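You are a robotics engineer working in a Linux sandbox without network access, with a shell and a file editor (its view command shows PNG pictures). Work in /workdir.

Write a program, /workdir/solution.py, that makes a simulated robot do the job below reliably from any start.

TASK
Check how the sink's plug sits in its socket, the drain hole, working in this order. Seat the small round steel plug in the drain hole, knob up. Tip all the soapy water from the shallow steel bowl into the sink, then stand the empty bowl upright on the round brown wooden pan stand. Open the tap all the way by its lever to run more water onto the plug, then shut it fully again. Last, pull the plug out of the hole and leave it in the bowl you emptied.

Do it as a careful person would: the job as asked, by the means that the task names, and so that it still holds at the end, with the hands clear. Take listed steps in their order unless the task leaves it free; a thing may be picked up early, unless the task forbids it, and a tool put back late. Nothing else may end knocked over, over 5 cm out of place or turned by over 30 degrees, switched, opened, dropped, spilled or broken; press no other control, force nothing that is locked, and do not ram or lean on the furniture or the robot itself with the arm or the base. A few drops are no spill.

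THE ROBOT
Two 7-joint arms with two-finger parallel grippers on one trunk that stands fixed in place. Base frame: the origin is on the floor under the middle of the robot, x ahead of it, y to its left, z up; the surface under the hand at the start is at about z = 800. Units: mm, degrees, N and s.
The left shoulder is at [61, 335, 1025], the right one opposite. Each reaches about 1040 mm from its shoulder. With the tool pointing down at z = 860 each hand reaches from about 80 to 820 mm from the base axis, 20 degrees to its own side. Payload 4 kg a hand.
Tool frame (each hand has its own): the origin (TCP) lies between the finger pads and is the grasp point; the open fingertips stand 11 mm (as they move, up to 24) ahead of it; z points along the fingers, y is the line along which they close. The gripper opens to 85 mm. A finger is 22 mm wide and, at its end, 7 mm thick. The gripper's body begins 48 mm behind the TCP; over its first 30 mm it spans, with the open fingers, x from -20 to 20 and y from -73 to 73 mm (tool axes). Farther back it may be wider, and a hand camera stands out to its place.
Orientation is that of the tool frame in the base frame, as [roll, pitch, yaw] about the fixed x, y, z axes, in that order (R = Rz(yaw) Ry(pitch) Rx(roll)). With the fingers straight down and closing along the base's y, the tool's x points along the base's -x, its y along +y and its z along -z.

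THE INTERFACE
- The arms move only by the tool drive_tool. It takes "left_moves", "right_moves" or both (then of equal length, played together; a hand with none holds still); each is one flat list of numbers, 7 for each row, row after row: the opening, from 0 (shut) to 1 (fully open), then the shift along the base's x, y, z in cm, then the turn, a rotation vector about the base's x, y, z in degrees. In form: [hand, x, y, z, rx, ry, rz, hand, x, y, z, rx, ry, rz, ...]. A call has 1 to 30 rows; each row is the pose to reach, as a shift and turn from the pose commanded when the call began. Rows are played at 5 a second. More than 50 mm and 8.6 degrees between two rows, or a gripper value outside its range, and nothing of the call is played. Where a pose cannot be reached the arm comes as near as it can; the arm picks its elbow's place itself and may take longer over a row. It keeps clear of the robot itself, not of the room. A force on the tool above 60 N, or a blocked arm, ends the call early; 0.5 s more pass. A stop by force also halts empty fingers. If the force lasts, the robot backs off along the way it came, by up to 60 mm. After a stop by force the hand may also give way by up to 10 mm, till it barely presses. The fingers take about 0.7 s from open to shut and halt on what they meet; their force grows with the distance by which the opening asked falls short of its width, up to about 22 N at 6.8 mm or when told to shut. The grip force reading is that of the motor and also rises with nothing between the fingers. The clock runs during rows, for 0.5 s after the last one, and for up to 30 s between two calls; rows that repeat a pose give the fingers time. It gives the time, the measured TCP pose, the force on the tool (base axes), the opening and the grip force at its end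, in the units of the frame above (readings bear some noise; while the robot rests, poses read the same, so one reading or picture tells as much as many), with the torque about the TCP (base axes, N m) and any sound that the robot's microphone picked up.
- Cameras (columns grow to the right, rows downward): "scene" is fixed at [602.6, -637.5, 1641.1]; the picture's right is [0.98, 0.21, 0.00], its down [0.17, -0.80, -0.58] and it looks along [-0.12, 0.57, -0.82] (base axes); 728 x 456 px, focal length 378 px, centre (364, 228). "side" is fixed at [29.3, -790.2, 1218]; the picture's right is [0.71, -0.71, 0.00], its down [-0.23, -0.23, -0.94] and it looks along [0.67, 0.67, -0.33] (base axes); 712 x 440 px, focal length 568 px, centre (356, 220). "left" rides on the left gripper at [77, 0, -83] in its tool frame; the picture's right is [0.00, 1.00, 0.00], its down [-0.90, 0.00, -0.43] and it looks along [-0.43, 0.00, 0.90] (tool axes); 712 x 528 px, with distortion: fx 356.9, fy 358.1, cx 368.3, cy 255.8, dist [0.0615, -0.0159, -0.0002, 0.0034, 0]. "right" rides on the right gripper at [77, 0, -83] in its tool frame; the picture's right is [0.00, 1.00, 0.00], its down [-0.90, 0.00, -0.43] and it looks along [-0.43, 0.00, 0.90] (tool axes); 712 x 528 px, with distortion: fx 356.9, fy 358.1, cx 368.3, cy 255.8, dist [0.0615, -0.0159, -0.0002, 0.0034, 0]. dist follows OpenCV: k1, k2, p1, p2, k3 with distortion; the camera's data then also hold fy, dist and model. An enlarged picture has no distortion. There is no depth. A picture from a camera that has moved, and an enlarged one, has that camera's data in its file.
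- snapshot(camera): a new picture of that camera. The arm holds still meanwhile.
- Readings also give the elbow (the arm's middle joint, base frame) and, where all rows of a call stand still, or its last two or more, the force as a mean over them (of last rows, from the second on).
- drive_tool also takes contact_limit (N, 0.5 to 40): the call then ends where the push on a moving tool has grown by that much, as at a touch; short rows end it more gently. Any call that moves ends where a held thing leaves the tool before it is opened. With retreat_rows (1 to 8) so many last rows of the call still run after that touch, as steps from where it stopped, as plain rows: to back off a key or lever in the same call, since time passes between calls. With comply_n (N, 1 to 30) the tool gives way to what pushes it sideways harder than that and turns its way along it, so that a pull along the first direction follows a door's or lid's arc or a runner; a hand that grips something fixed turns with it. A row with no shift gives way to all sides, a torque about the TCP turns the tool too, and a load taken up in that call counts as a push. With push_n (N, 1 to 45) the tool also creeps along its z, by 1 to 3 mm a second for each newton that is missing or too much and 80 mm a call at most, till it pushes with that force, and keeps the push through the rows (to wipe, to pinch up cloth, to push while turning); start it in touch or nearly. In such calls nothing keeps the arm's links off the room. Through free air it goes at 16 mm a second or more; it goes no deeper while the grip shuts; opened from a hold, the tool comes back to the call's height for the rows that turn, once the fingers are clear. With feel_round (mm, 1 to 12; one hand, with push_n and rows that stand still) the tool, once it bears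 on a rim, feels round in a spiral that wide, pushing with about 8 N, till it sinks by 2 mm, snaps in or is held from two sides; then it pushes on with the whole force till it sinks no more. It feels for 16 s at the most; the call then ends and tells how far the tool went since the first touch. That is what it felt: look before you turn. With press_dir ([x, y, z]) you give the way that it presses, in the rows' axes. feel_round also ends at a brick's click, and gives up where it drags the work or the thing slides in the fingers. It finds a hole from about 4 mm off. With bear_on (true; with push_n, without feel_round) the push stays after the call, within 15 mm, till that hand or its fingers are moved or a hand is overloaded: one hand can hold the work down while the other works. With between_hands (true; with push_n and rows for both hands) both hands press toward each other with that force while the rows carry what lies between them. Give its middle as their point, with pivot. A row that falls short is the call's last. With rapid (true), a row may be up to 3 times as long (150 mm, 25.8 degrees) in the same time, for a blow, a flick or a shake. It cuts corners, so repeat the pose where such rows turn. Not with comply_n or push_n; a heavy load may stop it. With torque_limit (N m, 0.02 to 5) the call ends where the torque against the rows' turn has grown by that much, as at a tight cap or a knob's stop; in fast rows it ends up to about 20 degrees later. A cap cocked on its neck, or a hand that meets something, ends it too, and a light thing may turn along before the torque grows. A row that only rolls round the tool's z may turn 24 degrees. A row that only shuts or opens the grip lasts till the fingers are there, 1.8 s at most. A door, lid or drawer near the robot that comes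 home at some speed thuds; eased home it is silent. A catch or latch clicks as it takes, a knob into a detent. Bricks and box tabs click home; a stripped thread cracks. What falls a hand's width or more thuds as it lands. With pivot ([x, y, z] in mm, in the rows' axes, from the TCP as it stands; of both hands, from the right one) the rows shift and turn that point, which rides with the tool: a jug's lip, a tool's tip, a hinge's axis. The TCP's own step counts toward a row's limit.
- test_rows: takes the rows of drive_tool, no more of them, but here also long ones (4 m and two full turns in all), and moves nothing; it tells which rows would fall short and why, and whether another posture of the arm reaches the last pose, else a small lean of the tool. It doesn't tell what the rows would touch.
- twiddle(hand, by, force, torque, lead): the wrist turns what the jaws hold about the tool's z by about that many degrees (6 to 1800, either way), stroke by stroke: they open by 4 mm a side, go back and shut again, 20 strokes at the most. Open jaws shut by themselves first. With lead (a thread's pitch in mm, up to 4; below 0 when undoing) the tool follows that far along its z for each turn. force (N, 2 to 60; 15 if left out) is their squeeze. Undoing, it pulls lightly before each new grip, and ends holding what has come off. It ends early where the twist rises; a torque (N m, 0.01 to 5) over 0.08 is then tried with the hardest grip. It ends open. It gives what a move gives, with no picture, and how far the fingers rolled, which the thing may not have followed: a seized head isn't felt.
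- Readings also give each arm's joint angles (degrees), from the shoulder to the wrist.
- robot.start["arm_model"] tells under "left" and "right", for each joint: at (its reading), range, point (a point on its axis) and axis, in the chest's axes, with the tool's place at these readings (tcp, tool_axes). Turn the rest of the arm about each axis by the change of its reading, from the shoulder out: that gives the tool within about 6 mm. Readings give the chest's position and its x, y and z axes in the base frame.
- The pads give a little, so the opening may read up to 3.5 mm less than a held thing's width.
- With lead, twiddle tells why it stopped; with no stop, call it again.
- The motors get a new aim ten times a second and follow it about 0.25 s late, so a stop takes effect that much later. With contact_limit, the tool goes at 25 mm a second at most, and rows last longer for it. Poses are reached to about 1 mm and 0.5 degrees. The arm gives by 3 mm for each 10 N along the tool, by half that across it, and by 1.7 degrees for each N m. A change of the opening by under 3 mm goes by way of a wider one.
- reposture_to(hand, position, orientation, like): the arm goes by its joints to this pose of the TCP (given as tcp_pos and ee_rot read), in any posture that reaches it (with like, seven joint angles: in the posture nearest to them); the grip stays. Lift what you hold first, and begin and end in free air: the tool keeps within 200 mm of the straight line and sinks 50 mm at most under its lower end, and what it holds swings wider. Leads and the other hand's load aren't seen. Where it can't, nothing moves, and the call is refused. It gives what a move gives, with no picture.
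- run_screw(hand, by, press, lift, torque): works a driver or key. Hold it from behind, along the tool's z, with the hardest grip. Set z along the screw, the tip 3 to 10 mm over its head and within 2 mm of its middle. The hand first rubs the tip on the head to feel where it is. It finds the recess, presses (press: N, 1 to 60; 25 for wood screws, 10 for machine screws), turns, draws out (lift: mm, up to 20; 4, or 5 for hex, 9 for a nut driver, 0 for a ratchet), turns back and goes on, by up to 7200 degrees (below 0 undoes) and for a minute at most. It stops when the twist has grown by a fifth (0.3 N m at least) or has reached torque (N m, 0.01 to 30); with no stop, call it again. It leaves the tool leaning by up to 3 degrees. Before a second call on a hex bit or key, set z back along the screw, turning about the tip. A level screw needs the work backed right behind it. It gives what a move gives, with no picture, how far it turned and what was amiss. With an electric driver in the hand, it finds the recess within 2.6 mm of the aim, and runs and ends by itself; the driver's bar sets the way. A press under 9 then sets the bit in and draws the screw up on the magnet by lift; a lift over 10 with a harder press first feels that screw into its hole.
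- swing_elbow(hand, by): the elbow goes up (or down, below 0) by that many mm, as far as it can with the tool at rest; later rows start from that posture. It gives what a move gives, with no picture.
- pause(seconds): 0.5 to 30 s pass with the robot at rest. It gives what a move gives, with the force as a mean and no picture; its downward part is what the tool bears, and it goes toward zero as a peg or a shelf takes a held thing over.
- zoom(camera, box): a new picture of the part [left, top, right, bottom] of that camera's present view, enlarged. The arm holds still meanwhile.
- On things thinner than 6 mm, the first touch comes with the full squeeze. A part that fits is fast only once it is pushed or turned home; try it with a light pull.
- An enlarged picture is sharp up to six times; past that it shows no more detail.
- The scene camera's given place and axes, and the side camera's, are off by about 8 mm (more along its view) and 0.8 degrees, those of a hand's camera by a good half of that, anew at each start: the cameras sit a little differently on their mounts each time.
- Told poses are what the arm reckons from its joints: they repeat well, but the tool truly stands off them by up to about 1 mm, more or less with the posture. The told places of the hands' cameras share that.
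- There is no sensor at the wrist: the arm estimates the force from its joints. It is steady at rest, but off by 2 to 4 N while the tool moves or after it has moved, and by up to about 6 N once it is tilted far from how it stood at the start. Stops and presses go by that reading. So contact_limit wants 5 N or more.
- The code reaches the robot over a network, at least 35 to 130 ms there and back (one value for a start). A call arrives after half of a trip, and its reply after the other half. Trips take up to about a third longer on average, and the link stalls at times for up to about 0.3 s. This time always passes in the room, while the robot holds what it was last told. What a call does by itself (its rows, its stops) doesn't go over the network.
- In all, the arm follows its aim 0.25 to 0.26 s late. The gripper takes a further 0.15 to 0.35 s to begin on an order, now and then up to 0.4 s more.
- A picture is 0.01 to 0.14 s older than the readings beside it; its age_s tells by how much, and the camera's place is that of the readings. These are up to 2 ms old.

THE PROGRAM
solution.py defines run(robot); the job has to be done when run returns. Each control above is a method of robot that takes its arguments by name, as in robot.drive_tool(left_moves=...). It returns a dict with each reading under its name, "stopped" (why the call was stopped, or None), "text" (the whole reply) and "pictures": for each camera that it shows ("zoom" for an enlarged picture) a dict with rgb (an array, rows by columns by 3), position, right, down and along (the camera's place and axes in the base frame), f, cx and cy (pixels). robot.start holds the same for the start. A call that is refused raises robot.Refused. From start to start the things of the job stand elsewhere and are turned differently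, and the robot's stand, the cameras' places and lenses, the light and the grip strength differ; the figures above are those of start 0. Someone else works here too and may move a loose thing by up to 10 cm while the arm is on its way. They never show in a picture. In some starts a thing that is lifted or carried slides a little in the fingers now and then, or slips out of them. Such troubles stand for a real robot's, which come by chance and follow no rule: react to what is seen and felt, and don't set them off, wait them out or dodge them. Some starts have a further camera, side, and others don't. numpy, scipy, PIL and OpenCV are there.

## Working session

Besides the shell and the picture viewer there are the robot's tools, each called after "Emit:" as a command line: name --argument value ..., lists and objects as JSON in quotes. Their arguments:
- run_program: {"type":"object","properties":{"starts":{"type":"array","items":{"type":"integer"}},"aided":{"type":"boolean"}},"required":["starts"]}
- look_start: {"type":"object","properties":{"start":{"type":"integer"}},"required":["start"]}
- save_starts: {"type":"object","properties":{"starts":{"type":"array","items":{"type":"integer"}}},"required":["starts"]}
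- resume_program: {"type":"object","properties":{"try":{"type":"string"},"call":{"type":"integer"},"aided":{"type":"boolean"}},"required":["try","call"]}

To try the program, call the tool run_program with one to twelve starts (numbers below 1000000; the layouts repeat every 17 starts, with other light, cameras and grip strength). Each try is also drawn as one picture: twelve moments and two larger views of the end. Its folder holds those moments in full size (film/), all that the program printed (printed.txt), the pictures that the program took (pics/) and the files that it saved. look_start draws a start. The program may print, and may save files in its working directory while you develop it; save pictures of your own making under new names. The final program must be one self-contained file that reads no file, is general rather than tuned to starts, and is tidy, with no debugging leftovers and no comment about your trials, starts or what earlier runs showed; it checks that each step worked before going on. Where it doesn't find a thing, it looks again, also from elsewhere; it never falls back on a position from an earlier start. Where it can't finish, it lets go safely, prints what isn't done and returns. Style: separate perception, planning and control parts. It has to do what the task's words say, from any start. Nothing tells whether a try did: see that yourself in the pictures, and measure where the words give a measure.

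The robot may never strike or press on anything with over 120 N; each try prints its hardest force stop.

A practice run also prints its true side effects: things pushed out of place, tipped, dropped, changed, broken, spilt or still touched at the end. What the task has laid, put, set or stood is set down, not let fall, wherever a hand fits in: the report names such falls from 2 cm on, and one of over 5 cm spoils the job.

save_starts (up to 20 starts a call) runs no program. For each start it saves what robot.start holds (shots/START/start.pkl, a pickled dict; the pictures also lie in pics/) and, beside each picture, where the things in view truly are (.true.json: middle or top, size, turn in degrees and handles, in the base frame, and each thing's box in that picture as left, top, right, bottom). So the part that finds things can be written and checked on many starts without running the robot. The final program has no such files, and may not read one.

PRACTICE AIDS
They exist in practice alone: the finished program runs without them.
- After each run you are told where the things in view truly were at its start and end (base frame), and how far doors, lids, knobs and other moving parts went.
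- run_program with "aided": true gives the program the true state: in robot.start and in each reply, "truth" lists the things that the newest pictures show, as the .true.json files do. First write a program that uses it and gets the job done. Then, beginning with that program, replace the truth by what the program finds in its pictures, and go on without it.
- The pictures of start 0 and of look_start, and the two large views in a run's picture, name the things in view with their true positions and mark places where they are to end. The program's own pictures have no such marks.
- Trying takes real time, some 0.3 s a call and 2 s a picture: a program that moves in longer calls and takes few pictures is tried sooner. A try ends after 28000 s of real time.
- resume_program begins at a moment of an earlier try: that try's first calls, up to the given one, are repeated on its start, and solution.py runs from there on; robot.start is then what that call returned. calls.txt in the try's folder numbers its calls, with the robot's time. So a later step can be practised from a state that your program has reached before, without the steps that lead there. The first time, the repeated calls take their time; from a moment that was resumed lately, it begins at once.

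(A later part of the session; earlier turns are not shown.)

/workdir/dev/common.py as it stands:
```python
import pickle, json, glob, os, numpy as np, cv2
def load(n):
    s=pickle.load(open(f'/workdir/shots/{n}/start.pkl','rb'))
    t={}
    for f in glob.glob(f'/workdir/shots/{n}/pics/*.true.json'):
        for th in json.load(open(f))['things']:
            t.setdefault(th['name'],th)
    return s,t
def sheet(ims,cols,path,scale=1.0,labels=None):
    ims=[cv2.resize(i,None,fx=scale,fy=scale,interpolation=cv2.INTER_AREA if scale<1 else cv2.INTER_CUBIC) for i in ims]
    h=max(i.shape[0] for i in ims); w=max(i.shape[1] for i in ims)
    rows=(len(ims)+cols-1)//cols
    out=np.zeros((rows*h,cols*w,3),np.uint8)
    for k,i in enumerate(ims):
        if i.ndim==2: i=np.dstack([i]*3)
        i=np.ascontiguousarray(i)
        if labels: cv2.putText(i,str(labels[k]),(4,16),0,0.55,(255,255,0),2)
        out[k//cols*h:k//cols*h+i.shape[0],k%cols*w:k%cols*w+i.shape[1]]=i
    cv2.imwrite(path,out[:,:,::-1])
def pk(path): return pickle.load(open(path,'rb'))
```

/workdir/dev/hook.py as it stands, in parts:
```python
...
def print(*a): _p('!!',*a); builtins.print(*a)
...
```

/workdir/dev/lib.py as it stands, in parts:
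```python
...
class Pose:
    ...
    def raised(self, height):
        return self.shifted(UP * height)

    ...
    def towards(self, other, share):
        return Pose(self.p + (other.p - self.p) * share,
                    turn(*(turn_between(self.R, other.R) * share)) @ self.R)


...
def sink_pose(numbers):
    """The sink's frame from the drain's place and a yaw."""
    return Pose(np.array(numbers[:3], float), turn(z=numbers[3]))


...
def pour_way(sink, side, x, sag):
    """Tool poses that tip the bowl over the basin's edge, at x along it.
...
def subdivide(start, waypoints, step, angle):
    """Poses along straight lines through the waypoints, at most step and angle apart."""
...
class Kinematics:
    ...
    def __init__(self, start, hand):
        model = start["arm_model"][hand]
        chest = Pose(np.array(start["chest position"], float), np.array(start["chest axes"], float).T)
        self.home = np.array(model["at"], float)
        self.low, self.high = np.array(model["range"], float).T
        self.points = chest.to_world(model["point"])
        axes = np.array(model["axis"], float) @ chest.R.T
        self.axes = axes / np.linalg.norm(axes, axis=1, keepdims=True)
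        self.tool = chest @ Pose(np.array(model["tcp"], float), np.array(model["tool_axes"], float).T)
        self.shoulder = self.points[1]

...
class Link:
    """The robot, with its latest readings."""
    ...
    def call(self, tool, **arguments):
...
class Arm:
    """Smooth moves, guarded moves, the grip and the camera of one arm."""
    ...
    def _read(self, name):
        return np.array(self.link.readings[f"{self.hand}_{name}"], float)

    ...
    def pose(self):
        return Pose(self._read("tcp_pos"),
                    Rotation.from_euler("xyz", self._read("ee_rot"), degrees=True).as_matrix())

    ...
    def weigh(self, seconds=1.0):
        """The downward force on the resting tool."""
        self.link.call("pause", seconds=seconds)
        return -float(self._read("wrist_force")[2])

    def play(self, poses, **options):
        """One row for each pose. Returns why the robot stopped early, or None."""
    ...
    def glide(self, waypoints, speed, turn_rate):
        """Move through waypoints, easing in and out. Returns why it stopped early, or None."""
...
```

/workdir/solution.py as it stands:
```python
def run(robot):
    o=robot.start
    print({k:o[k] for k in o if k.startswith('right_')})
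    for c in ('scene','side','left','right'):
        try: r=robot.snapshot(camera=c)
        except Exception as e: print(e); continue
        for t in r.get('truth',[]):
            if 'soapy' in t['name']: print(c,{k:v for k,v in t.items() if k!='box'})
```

View /workdir/view/a.png

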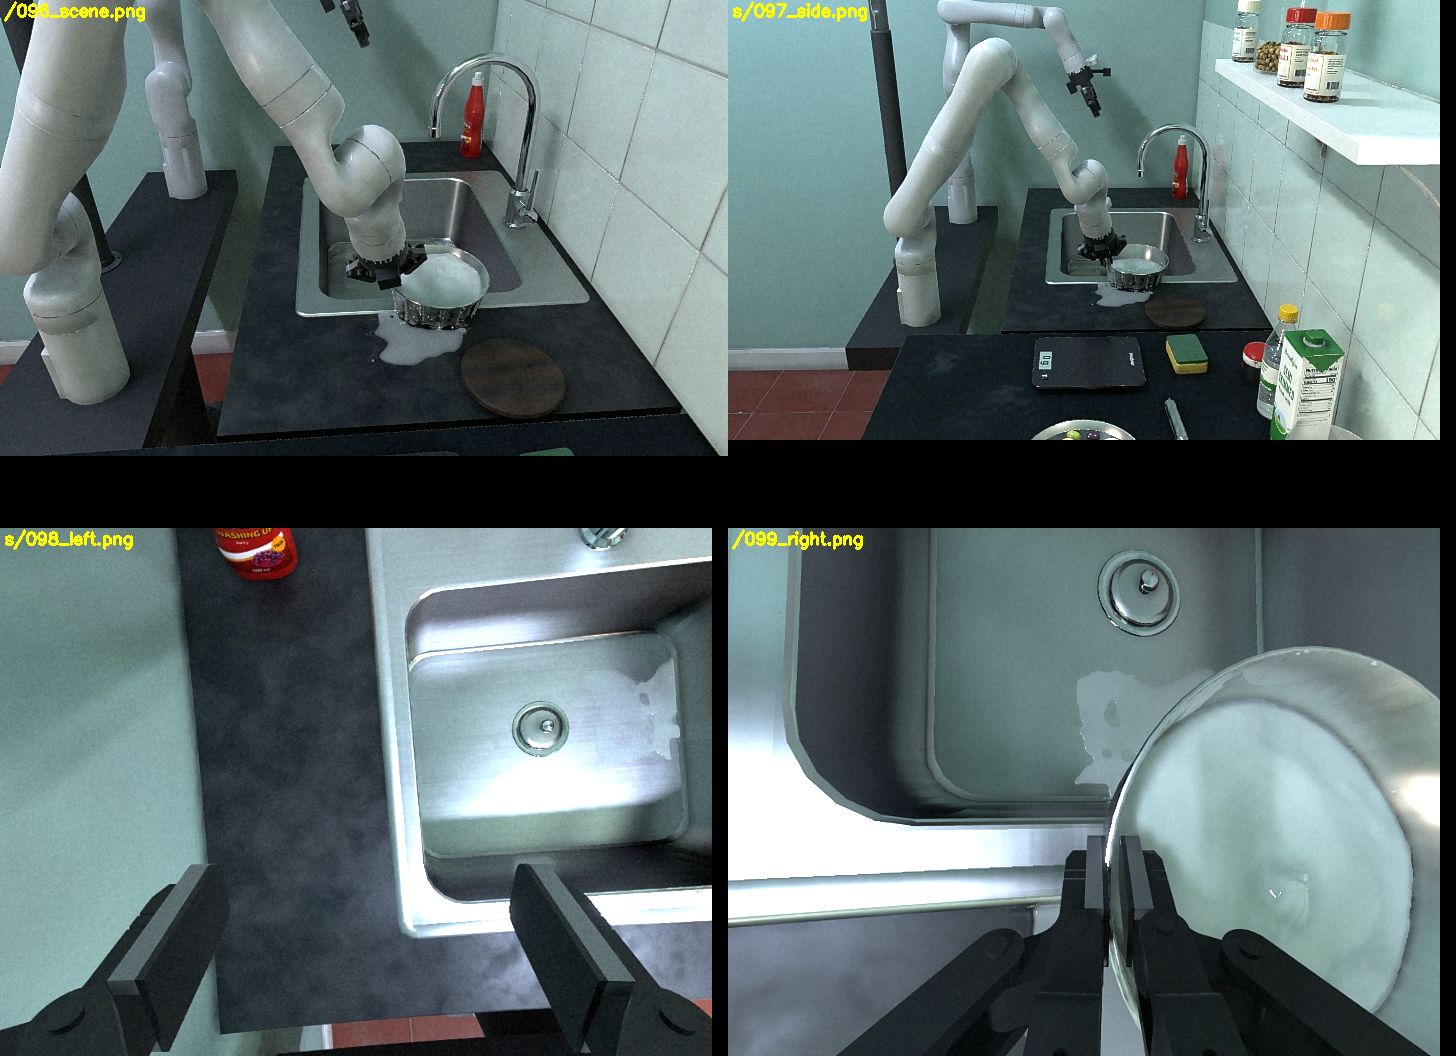

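Emit:
resume_program --try "024_start80" --call 72 --aided true

```text
start 80: the program ran to its end; ended at 145 s after 4 calls; force stops 0; side effects: suds bowl is still touched; picture: runs/026_start80/film.png
truly, at the start (base frame, mm): plug middle [508.0, 304.0, 813.0], turned -12.0 degrees; kitchen sink plug hole top [623.0, 0.0, 630.0], turned -90.0 degrees; steel bowl of soapy water middle [441.0, -362.0, 829.0], turned 9.0 degrees; sink bowl middle [594.0, 0.0, 642.0], turned -90.0 degrees; wooden pan stand middle [682.0, -425.0, 807.0], turned 7.0 degrees; tap lever middle [828.0, -60.0, 872.0], turned to 0.0 degrees (shut 0.0, open 40.0); tap spout middle [750.0, 0.0, 1072.0], turned to 0.0 degrees (shut 0.0, open 60.0); kitchen scale middle [470.0, -630.0, 809.0], turned -90.0 degrees
truly, at the end (base frame, mm): plug middle [625.0, 0.0, 643.0], turned -41.0 degrees; kitchen sink plug hole top [623.0, 0.0, 630.0], turned -90.0 degrees; steel bowl of soapy water middle [437.0, -365.0, 848.0], turned 7.0 degrees; sink bowl middle [594.0, 0.0, 642.0], turned -90.0 degrees; wooden pan stand middle [682.0, -425.0, 807.0], turned 7.0 degrees; tap lever middle [828.0, -60.0, 872.0], turned to 0.0 degrees (shut 0.0, open 40.0); kitchen scale middle [470.0, -630.0, 809.0], turned -90.0 degrees; kitchen scale tare button middle [384.0, -685.0, 819.0], slid to -0.0 (shut 0.0, open 2.0); tap spout middle [750.0, 0.0, 1072.0], turned to 0.0 degrees (shut 0.0, open 60.0); sponge middle [675.0, -610.0, 816.0]; washing-up liquid middle [830.0, 390.0, 912.0], turned -90.0 degrees
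truly, parts that move: tap lever turns from 0 (shut) to 40 (open) degrees: 0 at the start, 0 to 0 on the way, 0 at the end; tap spout turns from 0 (shut) to 60 (open) degrees: 0 at the start, 0 to 0 on the way, 0 at the end; kitchen scale tare button slides from 0 (shut) to 2 (open) mm: -0 at the start, -0 to -0 on the way, -0 at the end
{'right_tcp_pos': [361.7, -365.2, 854.4], 'right_ee_rot': [165.1, -29.2, 97.2], 'right_wrist_force': [0.1, 1.5, -7.6], 'right_moment': [0.0, 0.24, -0.02], 'right_grip_width': 5.7, 'right_finger_force': 43.5, 'right_joint angles': [-41.8, 25.8, -4.3, 130.9, -45.4, 43.1, 170.2], 'right_elbow': [193.0, -456.0, 1404.0]}
scene {'name': 'steel bowl of soapy water', 'centre': [437.0, -365.0, 848.0], 'size': [164.0, 164.0, 59.0], 'yaw': 7.0, 'tilt': 2, 'foot_top_z': [814.0, 881.0]}
side {'name': 'steel bowl of soapy water', 'centre': [437.0, -365.0, 848.0], 'size': [164.0, 164.0, 59.0], 'yaw': 7.0, 'tilt': 2, 'foot_top_z': [814.0, 881.0]}
left {'name': 'steel bowl of soapy water', 'centre': [437.0, -365.0, 848.0], 'size': [164.0, 164.0, 59.0], 'yaw': 7.0, 'tilt': 2, 'foot_top_z': [814.0, 881.0]}
right {'name': 'steel bowl of soapy water', 'centre': [437.0, -365.0, 848.0], 'size': [164.0, 164.0, 59.0], 'yaw': 7.0, 'tilt': 2, 'foot_top_z': [814.0, 881.0]}
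```

```bash
cd /workdir; for s in runs/01[3-7]_start* runs/02[0-4]_start*; do h=$(grep -E "stop (put_bowl|stand_bowl|place_bowl)" $s/out.txt 2>/dev/null | sed -E 's/.*\[[-0-9.]+, [-0-9.]+, ([0-9.]+)\] \[.*\] ([0-9.]+)/\1/' | tr '\n' ' '); echo -n "${s#runs/0}: $h($(grep -c slipped $s/printed.txt)) | "; done; echo; grep -n "def \|^#" dev/e1[0-9].py dev/e2[0-9].py 2>/dev/null | grep -v "def _run\|def run" | head -30; ls dev
```

```text
13_start2: 857.3 (3) | 14_start2: (0) | 15_start2: (0) | 16_start1: 859.5 (0) | 16_start11: 859.7 (2) | 16_start12: 860.6 (0) | 16_start4: 855.8 (0) | 16_start5: 858.7 (0) | 16_start9: (3) | 17_start1: 871.8 871.6 (0) | 17_start4: 851.3 (0) | 17_start5: 850.6 (0) | 20_start17: 850.5 (0) | 20_start20: 852.7 (0) | 20_start23: 853.7 (0) | 20_start24: 850.7 (0) | 20_start25: 850.9 (0) | 20_start27: 851.3 (0) | 20_start30: 851.3 (0) | 20_start31: 854.0 (0) | 20_start32: 855.1 (0) | 20_start33: 851.9 (0) | 21_start32: 871.2 869.8 (2) | 21_start33: (0) | 21_start34: 856.3 856.3 (0) | 21_start35: 852.1 (0) | 21_start36: 851.7 (0) | 21_start37: 851.7 (0) | 21_start38: 850.9 (1) | 21_start39: 853.4 (0) | 21_start43: 851.3 843.4 (0) | 21_start45: (0) | 21_start46: (0) | 21_start47: 851.6 (1) | 22_start32: 853.0 (3) | 22_start33: 852.0 (0) | 22_start43: 850.9 (0) | 22_start45: 851.5 (0) | 22_start46: 850.4 (0) | 22_start48: 854.7 854.6 (0) | 22_start49: 851.8 (0) | 22_start50: 849.2 (0) | 22_start52: 855.6 854.6 (1) | 22_start56: 851.2 (0) | 23_start60: 851.7 (0) | 23_start61: 850.5 (0) | 23_start62: 851.7 (0) | 23_start63: 851.5 (0) | 23_start64: 850.7 (0) | 23_start65: 850.8 (0) | 23_start66: 858.0 856.2 (0) | 23_start67: 866.2 866.2 (0) | 23_start68: 852.7 (0) | 23_start69: 851.6 (0) | 23_start70: 852.3 (0) | 23_start71: 851.4 (0) | 24_start72: 850.9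 (0) | 24_start73: 853.5 (0) | 24_start74: 852.1 (1) | 24_start75: 852.1 (0) | 24_start76: 851.0 (0) | 24_start77: 854.0 (3) | 24_start78: 851.0 (0) | 24_start79: 850.9 (0) | 24_start80: 871.7 871.4 (0) | 24_start81: 851.2 (0) | 24_start82: 853.2 (0) | 24_start83: 854.4 (0) | 
dev/e10.py:10:    def rep(tag):
aided_job.py
base.py
cal.pkl
common.py
cover.py
cover.txt
e1.py
e10.py
e11.py
e2.py
e3.py
e30.py
e4.py
e5.py
e6.py
e7.py
e8.py
e9.py
ed.py
fake.py
fitw.py
fitw2.py
fitw3.py
fitw4.py
fitw5.py
hook.py
lg.py
lib.py
lint.py
mk.sh
o.sh
rnd.py
rnd2.py
s10.py
src_021
src_022
t.py
t_bot.py
t_cl.py
t_dev.py
t_dr.py
t_dr2.py
t_fetch.py
t_find.py
t_held.py
t_pb.py
t_pud.py
t_rad.py
t_seat.py
t_sl.py
v.py
```

```bash
cd /workdir; ls runs/025_start80/film runs/026_start80/film; cat dev/e10.py; cat dev/e11.py | head -40
```

```text
runs/025_start80/film:
00_0s.png
01_13s.png
02_25s.png
03_36s.png
04_48s.png
05_60s.png
06_83s.png
07_98s.png
08_111s.png
09_126s.png
10_142s.png
11_149s.png

runs/026_start80/film:
00_0s.png
01_13s.png
02_25s.png
03_36s.png
04_48s.png
05_60s.png
06_83s.png
07_98s.png
08_111s.png
09_126s.png
10_142s.png
11_145s.png

_orig_bowl_at=bowl_at
def _run(robot):
    job=Job(robot); H=job.hands; arm=job.arms['right']
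    job.room.sink=sink_pose([*_T['kitchen sink plug hole']['top'],0])
    foot=lambda n:np.array(_T[n]['centre'][:2]+[_T[n]['foot_top_z'][0]],float)
    globals()['bowl_at']=lambda v,p:foot('steel bowl of soapy water')
    for a in job.arms.values(): H.rest(a)
    job.find_bowl(); job.find_stand()
    def rep(tag):
        arm.look(); t=_T['steel bowl of soapy water']; _p(tag,t['centre'],t['tilt'],t['foot_top_z'],'tcp',arm.pose.p,arm.width)
    globals()['CARRY_HEIGHT']=12.0 if job.sink.p[0]<600 else 24.0
    w0=arm.weigh(); job.take_bowl(arm); rep('lifted'); arm.weigh()
    if MODE=='drop':
        for k in range(3):
            H.release(arm); arm.weigh(2.0); H.move(arm,[arm.pose.raised(150)],ignore=('bowl',)); rep('dropped')
            if k<2: job.note_bowl(foot('steel bowl of soapy water')); job.take_bowl(arm); rep('lifted')
        return
    job.pour(arm); rep('poured'); job.stand_bowl(arm); rep('stood')

def _run(robot):
    job=Job(robot); H=job.hands; left=job.arms['left']; job.survey()
    rng=np.random.default_rng(int(robot.start['left_tcp_pos'][0]*10))
    for k in range(7):
        try:
            plug=job.look_for('plug',job.spot_plug,job.rest_views(left),job.basin_views(left),job.counter_views(left))
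            arm=left; legs=3 if in_basin(job.sink,plug) else 1
            way=job.take_plug(arm,plug,lambda d:d[-2::-1][:legs]); up=way[-2::-1][:legs]
            y=rng.choice([rng.uniform(195,225),rng.uniform(195,225),rng.uniform(60,180)]); x=rng.uniform(-150,-40)
            at=lambda h,dy:knob_grip(job.sink.to_world([x-dy*.4,y+dy,SINK_DEPTH+28]),h)
            h=H.move_by_best(arm,headings_near(0,90),lambda h:up+[at(h,50),at(h,-50)],-1)
            P0=arm.pose; rows=[]
            for i,dy in enumerate((42,25,0,-25,-45,-50)): rows+=[0.0 if i<1 else .5,*((at(h,dy).p-P0.p)/10),0,0,0]
            left.link.call('drive_tool',left_moves=[float(v) for v in rows]); H.held=None; arm.opening=44.; arm.weigh(3.0)
            for c in('scene','right','left'): left.link.call('snapshot',camera=c)
            t=_T['plug']; _p('DROP',round(x),round(y),'->',np.array(t['centre'])-job.sink.p,'tilt',t['tilt'],t['foot_top_z'])
            if t['tilt']>10:
                for v in chain(job.rest_views(left),job.basin_views(left)): job.spot_plug(v)
                return
        except Trouble as e:
            t=_T['plug']; _p('!! DROP trouble',e,np.array(t['centre'])-job.sink.p,'tilt',t['tilt']); H.clear_away()
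            if 'slip' not in str(e): return
```

```bash
cd /workdir; cat > dev/e31.py <<'E'

def _run(robot):
    st=dict(robot.start); st['arm_model']=MODEL['arm_model']
    robot.start.update({k:v for k,v in MODEL.items() if k not in robot.start})
    link=Link(robot); arm=Arm(link,'right'); arm.opening=0.0
    def rep(tag):
        link.call('snapshot',camera='scene'); t=_T['steel bowl of soapy water']; builtins.print(tag,t['centre'],t['tilt'],t['foot_top_z'],'tcp',arm.pose.p,arm.width)
    sink=sink_pose([623,0,630,0]); goal=pour_way(sink,-1,-20,5.0)[0]; P0=arm.pose
    poses=subdivide(P0,[goal],1000,1000)
    count=16; eased=(1-np.cos(np.linspace(0,np.pi,count+1)[1:]))/2
    rows=[P0.towards(goal,s) for s in eased]
    builtins.print(arm.play(rows[:N])); rep(N)
E
python - <<'E'
import pickle
L=pickle.load(open('/workdir/runs/024_start80/log.pkl','rb')); o=L[0][2]
open('/workdir/dev/model80.py','w').write('MODEL='+repr({k:o[k] for k in ('arm_model','chest position','chest axes')})+'\n')
E
(cat dev/lib.py dev/hook.py dev/model80.py dev/e31.py; echo "N=7") > solution.py
```

```text
(no output)
```

Emit:
resume_program --try "024_start80" --call 72 --aided true

```text
start 80: the program ran to its end; ended at 147 s after 2 calls; force stops 0; side effects: suds bowl is still touched; something was spilt; picture: runs/027_start80/film.png
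truly, at the start (base frame, mm): plug middle [508.0, 304.0, 813.0], turned -12.0 degrees; kitchen sink plug hole top [623.0, 0.0, 630.0], turned -90.0 degrees; steel bowl of soapy water middle [441.0, -362.0, 829.0], turned 9.0 degrees; sink bowl middle [594.0, 0.0, 642.0], turned -90.0 degrees; wooden pan stand middle [682.0, -425.0, 807.0], turned 7.0 degrees; tap lever middle [828.0, -60.0, 872.0], turned to 0.0 degrees (shut 0.0, open 40.0); tap spout middle [750.0, 0.0, 1072.0], turned to 0.0 degrees (shut 0.0, open 60.0); kitchen scale middle [470.0, -630.0, 809.0], turned -90.0 degrees
truly, at the end (base frame, mm): plug middle [625.0, 0.0, 643.0], turned -41.0 degrees; kitchen sink plug hole top [623.0, 0.0, 630.0], turned -90.0 degrees; steel bowl of soapy water middle [509.0, -314.0, 832.0], turned 16.0 degrees; sink bowl middle [594.0, 0.0, 642.0], turned -90.0 degrees; wooden pan stand middle [682.0, -425.0, 807.0], turned 7.0 degrees; tap lever middle [828.0, -60.0, 872.0], turned to 0.0 degrees (shut 0.0, open 40.0); kitchen scale middle [470.0, -630.0, 809.0], turned -90.0 degrees; kitchen scale tare button middle [384.0, -685.0, 819.0], slid to -0.0 (shut 0.0, open 2.0); tap spout middle [750.0, 0.0, 1072.0], turned to 0.0 degrees (shut 0.0, open 60.0); sponge middle [675.0, -610.0, 816.0]; washing-up liquid middle [830.0, 390.0, 912.0], turned -90.0 degrees
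truly, parts that move: tap lever turns from 0 (shut) to 40 (open) degrees: 0 at the start, 0 to 0 on the way, 0 at the end; tap spout turns from 0 (shut) to 60 (open) degrees: 0 at the start, 0 to 0 on the way, 0 at the end; kitchen scale tare button slides from 0 (shut) to 2 (open) mm: -0 at the start, -0 to -0 on the way, -0 at the end
None
7 [510.0, -315.0, 833.0] 4 [797.0, 869.0] tcp [ 431.3 -323.7  858.9] 8.4
```

```bash
cd /workdir; ls runs | tail -3; ls runs/027_start80/pics
```

```text
025_start80
026_start80
027_start80
097_scene.json
097_scene.png
```

View /workdir/runs/027_start80/film.png

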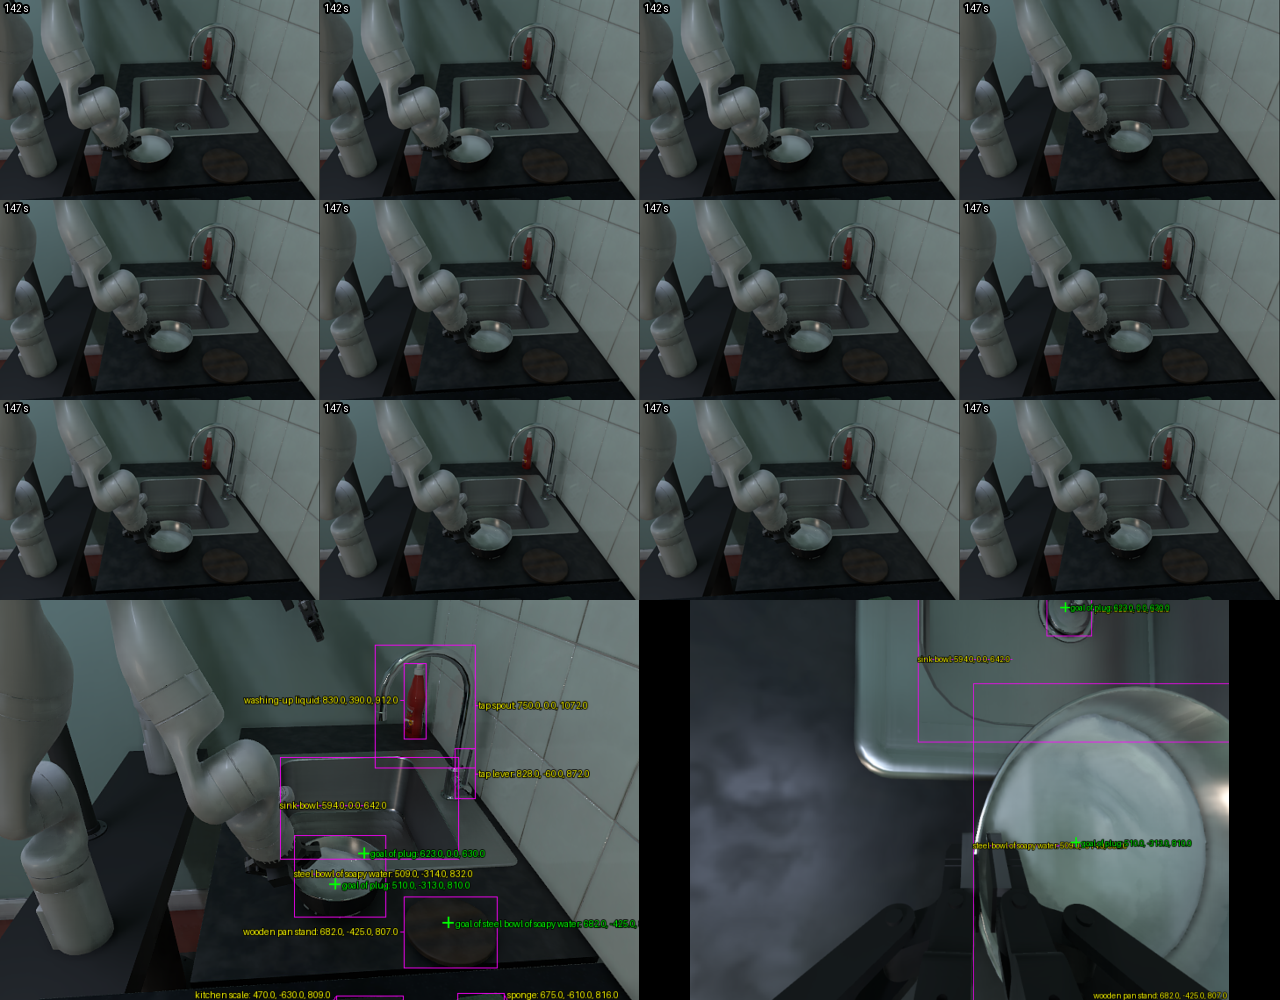

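```bash
cd /workdir; cat > dev/e31.py <<'E'

def _run(robot):
    robot.start.update({k:v for k,v in MODEL.items() if k not in robot.start})
    link=Link(robot); arm=Arm(link,'right'); arm.opening=0.0
    def rep(tag):
        link.call('snapshot',camera='scene'); t=_T['steel bowl of soapy water']; builtins.print(tag,t['centre'],t['tilt'],t['foot_top_z'],'tcp',arm.pose.p,arm.width,arm._read('wrist_force'),arm._read('moment'))
    sink=sink_pose([623,0,630,0]); goal=pour_way(sink,-1,-20,5.0)[0].raised(DZ)
    rep('begin'); builtins.print(arm.glide([goal],SPEED,10.)); arm.weigh(2.); rep('end')
E
(cat dev/lib.py dev/hook.py dev/model80.py dev/e31.py; echo "SPEED,DZ=40.,0.") > solution.py
```

```text
(no output)
```

Emit:
resume_program --try "024_start80" --call 72 --aided true

```text
start 80: the program ran to its end; ended at 157 s after 5 calls; force stops 0; side effects: suds bowl is still touched; something was spilt; picture: runs/028_start80/film.png
truly, at the start (base frame, mm): plug middle [508.0, 304.0, 813.0], turned -12.0 degrees; kitchen sink plug hole top [623.0, 0.0, 630.0], turned -90.0 degrees; steel bowl of soapy water middle [441.0, -362.0, 829.0], turned 9.0 degrees; sink bowl middle [594.0, 0.0, 642.0], turned -90.0 degrees; wooden pan stand middle [682.0, -425.0, 807.0], turned 7.0 degrees; tap lever middle [828.0, -60.0, 872.0], turned to 0.0 degrees (shut 0.0, open 40.0); tap spout middle [750.0, 0.0, 1072.0], turned to 0.0 degrees (shut 0.0, open 60.0); kitchen scale middle [470.0, -630.0, 809.0], turned -90.0 degrees
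truly, at the end (base frame, mm): plug middle [625.0, 0.0, 643.0], turned -41.0 degrees; kitchen sink plug hole top [623.0, 0.0, 630.0], turned -90.0 degrees; steel bowl of soapy water middle [606.0, -252.0, 832.0], turned 16.0 degrees; sink bowl middle [594.0, 0.0, 642.0], turned -90.0 degrees; wooden pan stand middle [682.0, -425.0, 807.0], turned 7.0 degrees; tap lever middle [828.0, -60.0, 872.0], turned to 0.0 degrees (shut 0.0, open 40.0); tap spout middle [750.0, 0.0, 1072.0], turned to 0.0 degrees (shut 0.0, open 60.0); kitchen scale middle [470.0, -630.0, 809.0], turned -90.0 degrees; sponge middle [675.0, -610.0, 816.0]; washing-up liquid middle [830.0, 390.0, 912.0], turned -90.0 degrees
truly, parts that move: tap lever turns from 0 (shut) to 40 (open) degrees: 0 at the start, 0 to 0 on the way, 0 at the end; tap spout turns from 0 (shut) to 60 (open) degrees: 0 at the start, 0 to 0 on the way, 0 at the end; kitchen scale tare button slides from 0 (shut) to 2 (open) mm: -0 at the start, -0 to -0 on the way, -0 at the end
begin [437.0, -365.0, 848.0] 2 [814.0, 881.0] tcp [ 361.7 -365.2  854.4] 5.7 [ 0.1  1.5 -7.6] [ 0.   0.2 -0. ]
None
end [606.0, -252.0, 832.0] 1 [802.0, 863.0] tcp [ 526.8 -255.9  861.7] 5.7 [ 0.2  0.3 -0.5] [-0.2  0.1 -0.1]
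```

```bash
cd /workdir; cd dev; python - <<'E'
from common import *
fs=sorted(glob.glob('../runs/028_start80/pics/*.png'))[-2:]+sorted(glob.glob('../runs/027_start80/pics/*.png'))[-1:]+['../runs/025_start80/pics/096_scene.png']
sheet([np.clip(cv2.imread(f)[170:420,270:600,::-1]*1.8,0,255).astype(np.uint8) for f in fs],2,'../view/a.png',2.0,[f[8:] for f in fs])
E
```

```text
(no output)
```

View /workdir/view/a.png

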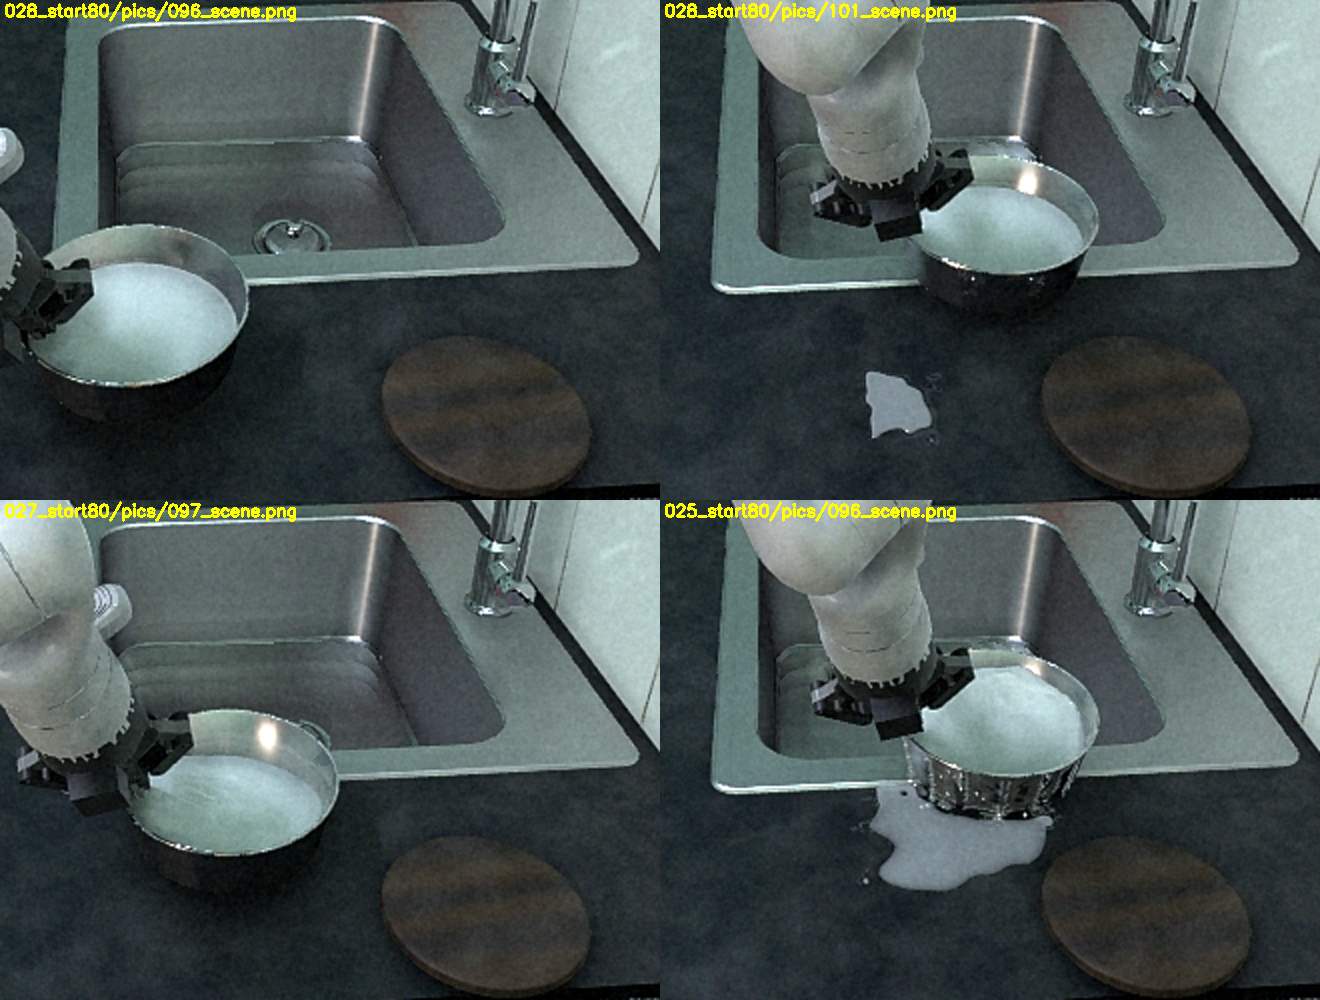

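```bash
cd /workdir; cat > dev/e31.py <<'E'

def _run(robot):
    robot.start.update({k:v for k,v in MODEL.items() if k not in robot.start})
    link=Link(robot); arm=Arm(link,'right'); arm.opening=0.0
    def rep(tag):
        link.call('snapshot',camera='scene'); t=_T['steel bowl of soapy water']; builtins.print(tag,t['centre'],t['tilt'],t['foot_top_z'],'tcp',arm.pose.p,arm.width,arm._read('wrist_force'),arm._read('moment'))
    sink=sink_pose([623,0,630,0]); goal=pour_way(sink,-1,-20,5.0)[0].raised(DZ)
    builtins.print(arm.glide([arm.pose.raised(goal.p[2]-arm.pose.p[2]),goal],SPEED,10.)); arm.weigh(2.); rep('end')
E
(cat dev/lib.py dev/hook.py dev/model80.py dev/e31.py; echo "SPEED,DZ=70.,17.") > solution.py
```

```text
(no output)
```

Emit:
resume_program --try "024_start80" --call 72 --aided true

```text
start 80: the program ran to its end; ended at 153 s after 3 calls; force stops 0; side effects: suds bowl is still touched; something was spilt; picture: runs/029_start80/film.png
truly, at the start (base frame, mm): plug middle [508.0, 304.0, 813.0], turned -12.0 degrees; kitchen sink plug hole top [623.0, 0.0, 630.0], turned -90.0 degrees; steel bowl of soapy water middle [441.0, -362.0, 829.0], turned 9.0 degrees; sink bowl middle [594.0, 0.0, 642.0], turned -90.0 degrees; wooden pan stand middle [682.0, -425.0, 807.0], turned 7.0 degrees; tap lever middle [828.0, -60.0, 872.0], turned to 0.0 degrees (shut 0.0, open 40.0); tap spout middle [750.0, 0.0, 1072.0], turned to 0.0 degrees (shut 0.0, open 60.0); kitchen scale middle [470.0, -630.0, 809.0], turned -90.0 degrees
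truly, at the end (base frame, mm): plug middle [625.0, 0.0, 643.0], turned -41.0 degrees; kitchen sink plug hole top [623.0, 0.0, 630.0], turned -90.0 degrees; steel bowl of soapy water middle [612.0, -260.0, 832.0], turned 10.0 degrees; sink bowl middle [594.0, 0.0, 642.0], turned -90.0 degrees; wooden pan stand middle [682.0, -425.0, 807.0], turned 7.0 degrees; tap lever middle [828.0, -60.0, 872.0], turned to 0.0 degrees (shut 0.0, open 40.0); tap spout middle [750.0, 0.0, 1072.0], turned to 0.0 degrees (shut 0.0, open 60.0); kitchen scale middle [470.0, -630.0, 809.0], turned -90.0 degrees; sponge middle [675.0, -610.0, 816.0]; washing-up liquid middle [830.0, 390.0, 912.0], turned -90.0 degrees
truly, parts that move: tap lever turns from 0 (shut) to 40 (open) degrees: 0 at the start, 0 to 0 on the way, 0 at the end; tap spout turns from 0 (shut) to 60 (open) degrees: 0 at the start, 0 to 0 on the way, 0 at the end; kitchen scale tare button slides from 0 (shut) to 2 (open) mm: -0 at the start, -0 to -0 on the way, -0 at the end
None
end [612.0, -260.0, 832.0] 0 [802.0, 862.0] tcp [ 528.4 -255.4  883.3] 3.2 [-2.5 -1.4  5. ] [ 0.  -0.3 -0.1]
```

```bash
cd /workdir; cat > dev/e31.py <<'E'

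def _run(robot):
    robot.start.update({k:v for k,v in MODEL.items() if k not in robot.start})
    link=Link(robot); arm=Arm(link,'right'); arm.opening=0.0
    def rep(tag):
        link.call('snapshot',camera='scene'); t=_T['steel bowl of soapy water']; builtins.print(tag,link.readings['clock'],t['centre'],t['tilt'],t['foot_top_z'],'tcp',arm.pose.p,arm.width,arm._read('wrist_force'),arm._read('moment'))
    sink=sink_pose([623,0,630,0]); goal=pour_way(sink,-1,-20,5.0)[0].raised(DZ)
    for k in range(3):
        r=arm.play(subdivide(arm.pose,[goal],5.0,1.5),contact_limit=5.0); builtins.print(r,arm._read('wrist_force')); w=arm.weigh(.6); rep('stop')
        if not r or w<2: break
    arm.weigh(2.); rep('end')
E
(cat dev/lib.py dev/hook.py dev/model80.py dev/e31.py; echo "DZ=-7.") > solution.py
```

```text
(no output)
```

Emit:
resume_program --try "024_start80" --call 72 --aided true

```text
start 80: the program ran to its end; ended at 158 s after 8 calls; force stops 0; side effects: suds bowl is still touched; picture: runs/030_start80/film.png
truly, at the start (base frame, mm): plug middle [508.0, 304.0, 813.0], turned -12.0 degrees; kitchen sink plug hole top [623.0, 0.0, 630.0], turned -90.0 degrees; steel bowl of soapy water middle [441.0, -362.0, 829.0], turned 9.0 degrees; sink bowl middle [594.0, 0.0, 642.0], turned -90.0 degrees; wooden pan stand middle [682.0, -425.0, 807.0], turned 7.0 degrees; tap lever middle [828.0, -60.0, 872.0], turned to 0.0 degrees (shut 0.0, open 40.0); tap spout middle [750.0, 0.0, 1072.0], turned to 0.0 degrees (shut 0.0, open 60.0); kitchen scale middle [470.0, -630.0, 809.0], turned -90.0 degrees
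truly, at the end (base frame, mm): plug middle [625.0, 0.0, 643.0], turned -41.0 degrees; kitchen sink plug hole top [623.0, 0.0, 630.0], turned -90.0 degrees; steel bowl of soapy water middle [564.0, -278.0, 834.0], turned 9.0 degrees; sink bowl middle [594.0, 0.0, 642.0], turned -90.0 degrees; wooden pan stand middle [682.0, -425.0, 807.0], turned 7.0 degrees; tap lever middle [828.0, -60.0, 872.0], turned to 0.0 degrees (shut 0.0, open 40.0); kitchen scale middle [470.0, -630.0, 809.0], turned -90.0 degrees; tap spout middle [750.0, 0.0, 1072.0], turned to 0.0 degrees (shut 0.0, open 60.0); sponge middle [675.0, -610.0, 816.0]; washing-up liquid middle [830.0, 390.0, 912.0], turned -90.0 degrees; kitchen scale tare button middle [384.0, -685.0, 819.0], slid to -0.0 (shut 0.0, open 2.0)
truly, parts that move: tap lever turns from 0 (shut) to 40 (open) degrees: 0 at the start, 0 to 0 on the way, 0 at the end; tap spout turns from 0 (shut) to 60 (open) degrees: 0 at the start, 0 to 0 on the way, 0 at the end; kitchen scale tare button slides from 0 (shut) to 2 (open) mm: -0 at the start, -0 to -0 on the way, -0 at the end
stopped in row 20 (right hand): the force on the tool changed by as much as was asked; the commanded pose now lies on the row's line, as far along as the tool got [ 0.8  1.  -2.2]
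stop 150.2 [516.0, -309.0, 832.0] 3 [798.0, 867.0] tcp [ 438.  -314.5  854.5] 4.3 [ 1.3  0.7 -2.9] [ 0.2  0.1 -0.1]
stopped in row 14 (right hand): the force on the tool changed by as much as was asked; the commanded pose now lies on the row's line, as far along as the tool got [ 2.3  1.6 -1.2]
stop 154.9 [564.0, -278.0, 834.0] 3 [799.0, 869.0] tcp [ 485.7 -283.1  855.8] 4.3 [0.9 0.9 2.2] [-0.1  0.1 -0.1]
end 157.6 [564.0, -278.0, 834.0] 3 [799.0, 869.0] tcp [ 485.7 -283.1  855.8] 4.3 [0.9 0.8 2. ] [-0.1  0.1 -0.1]
```

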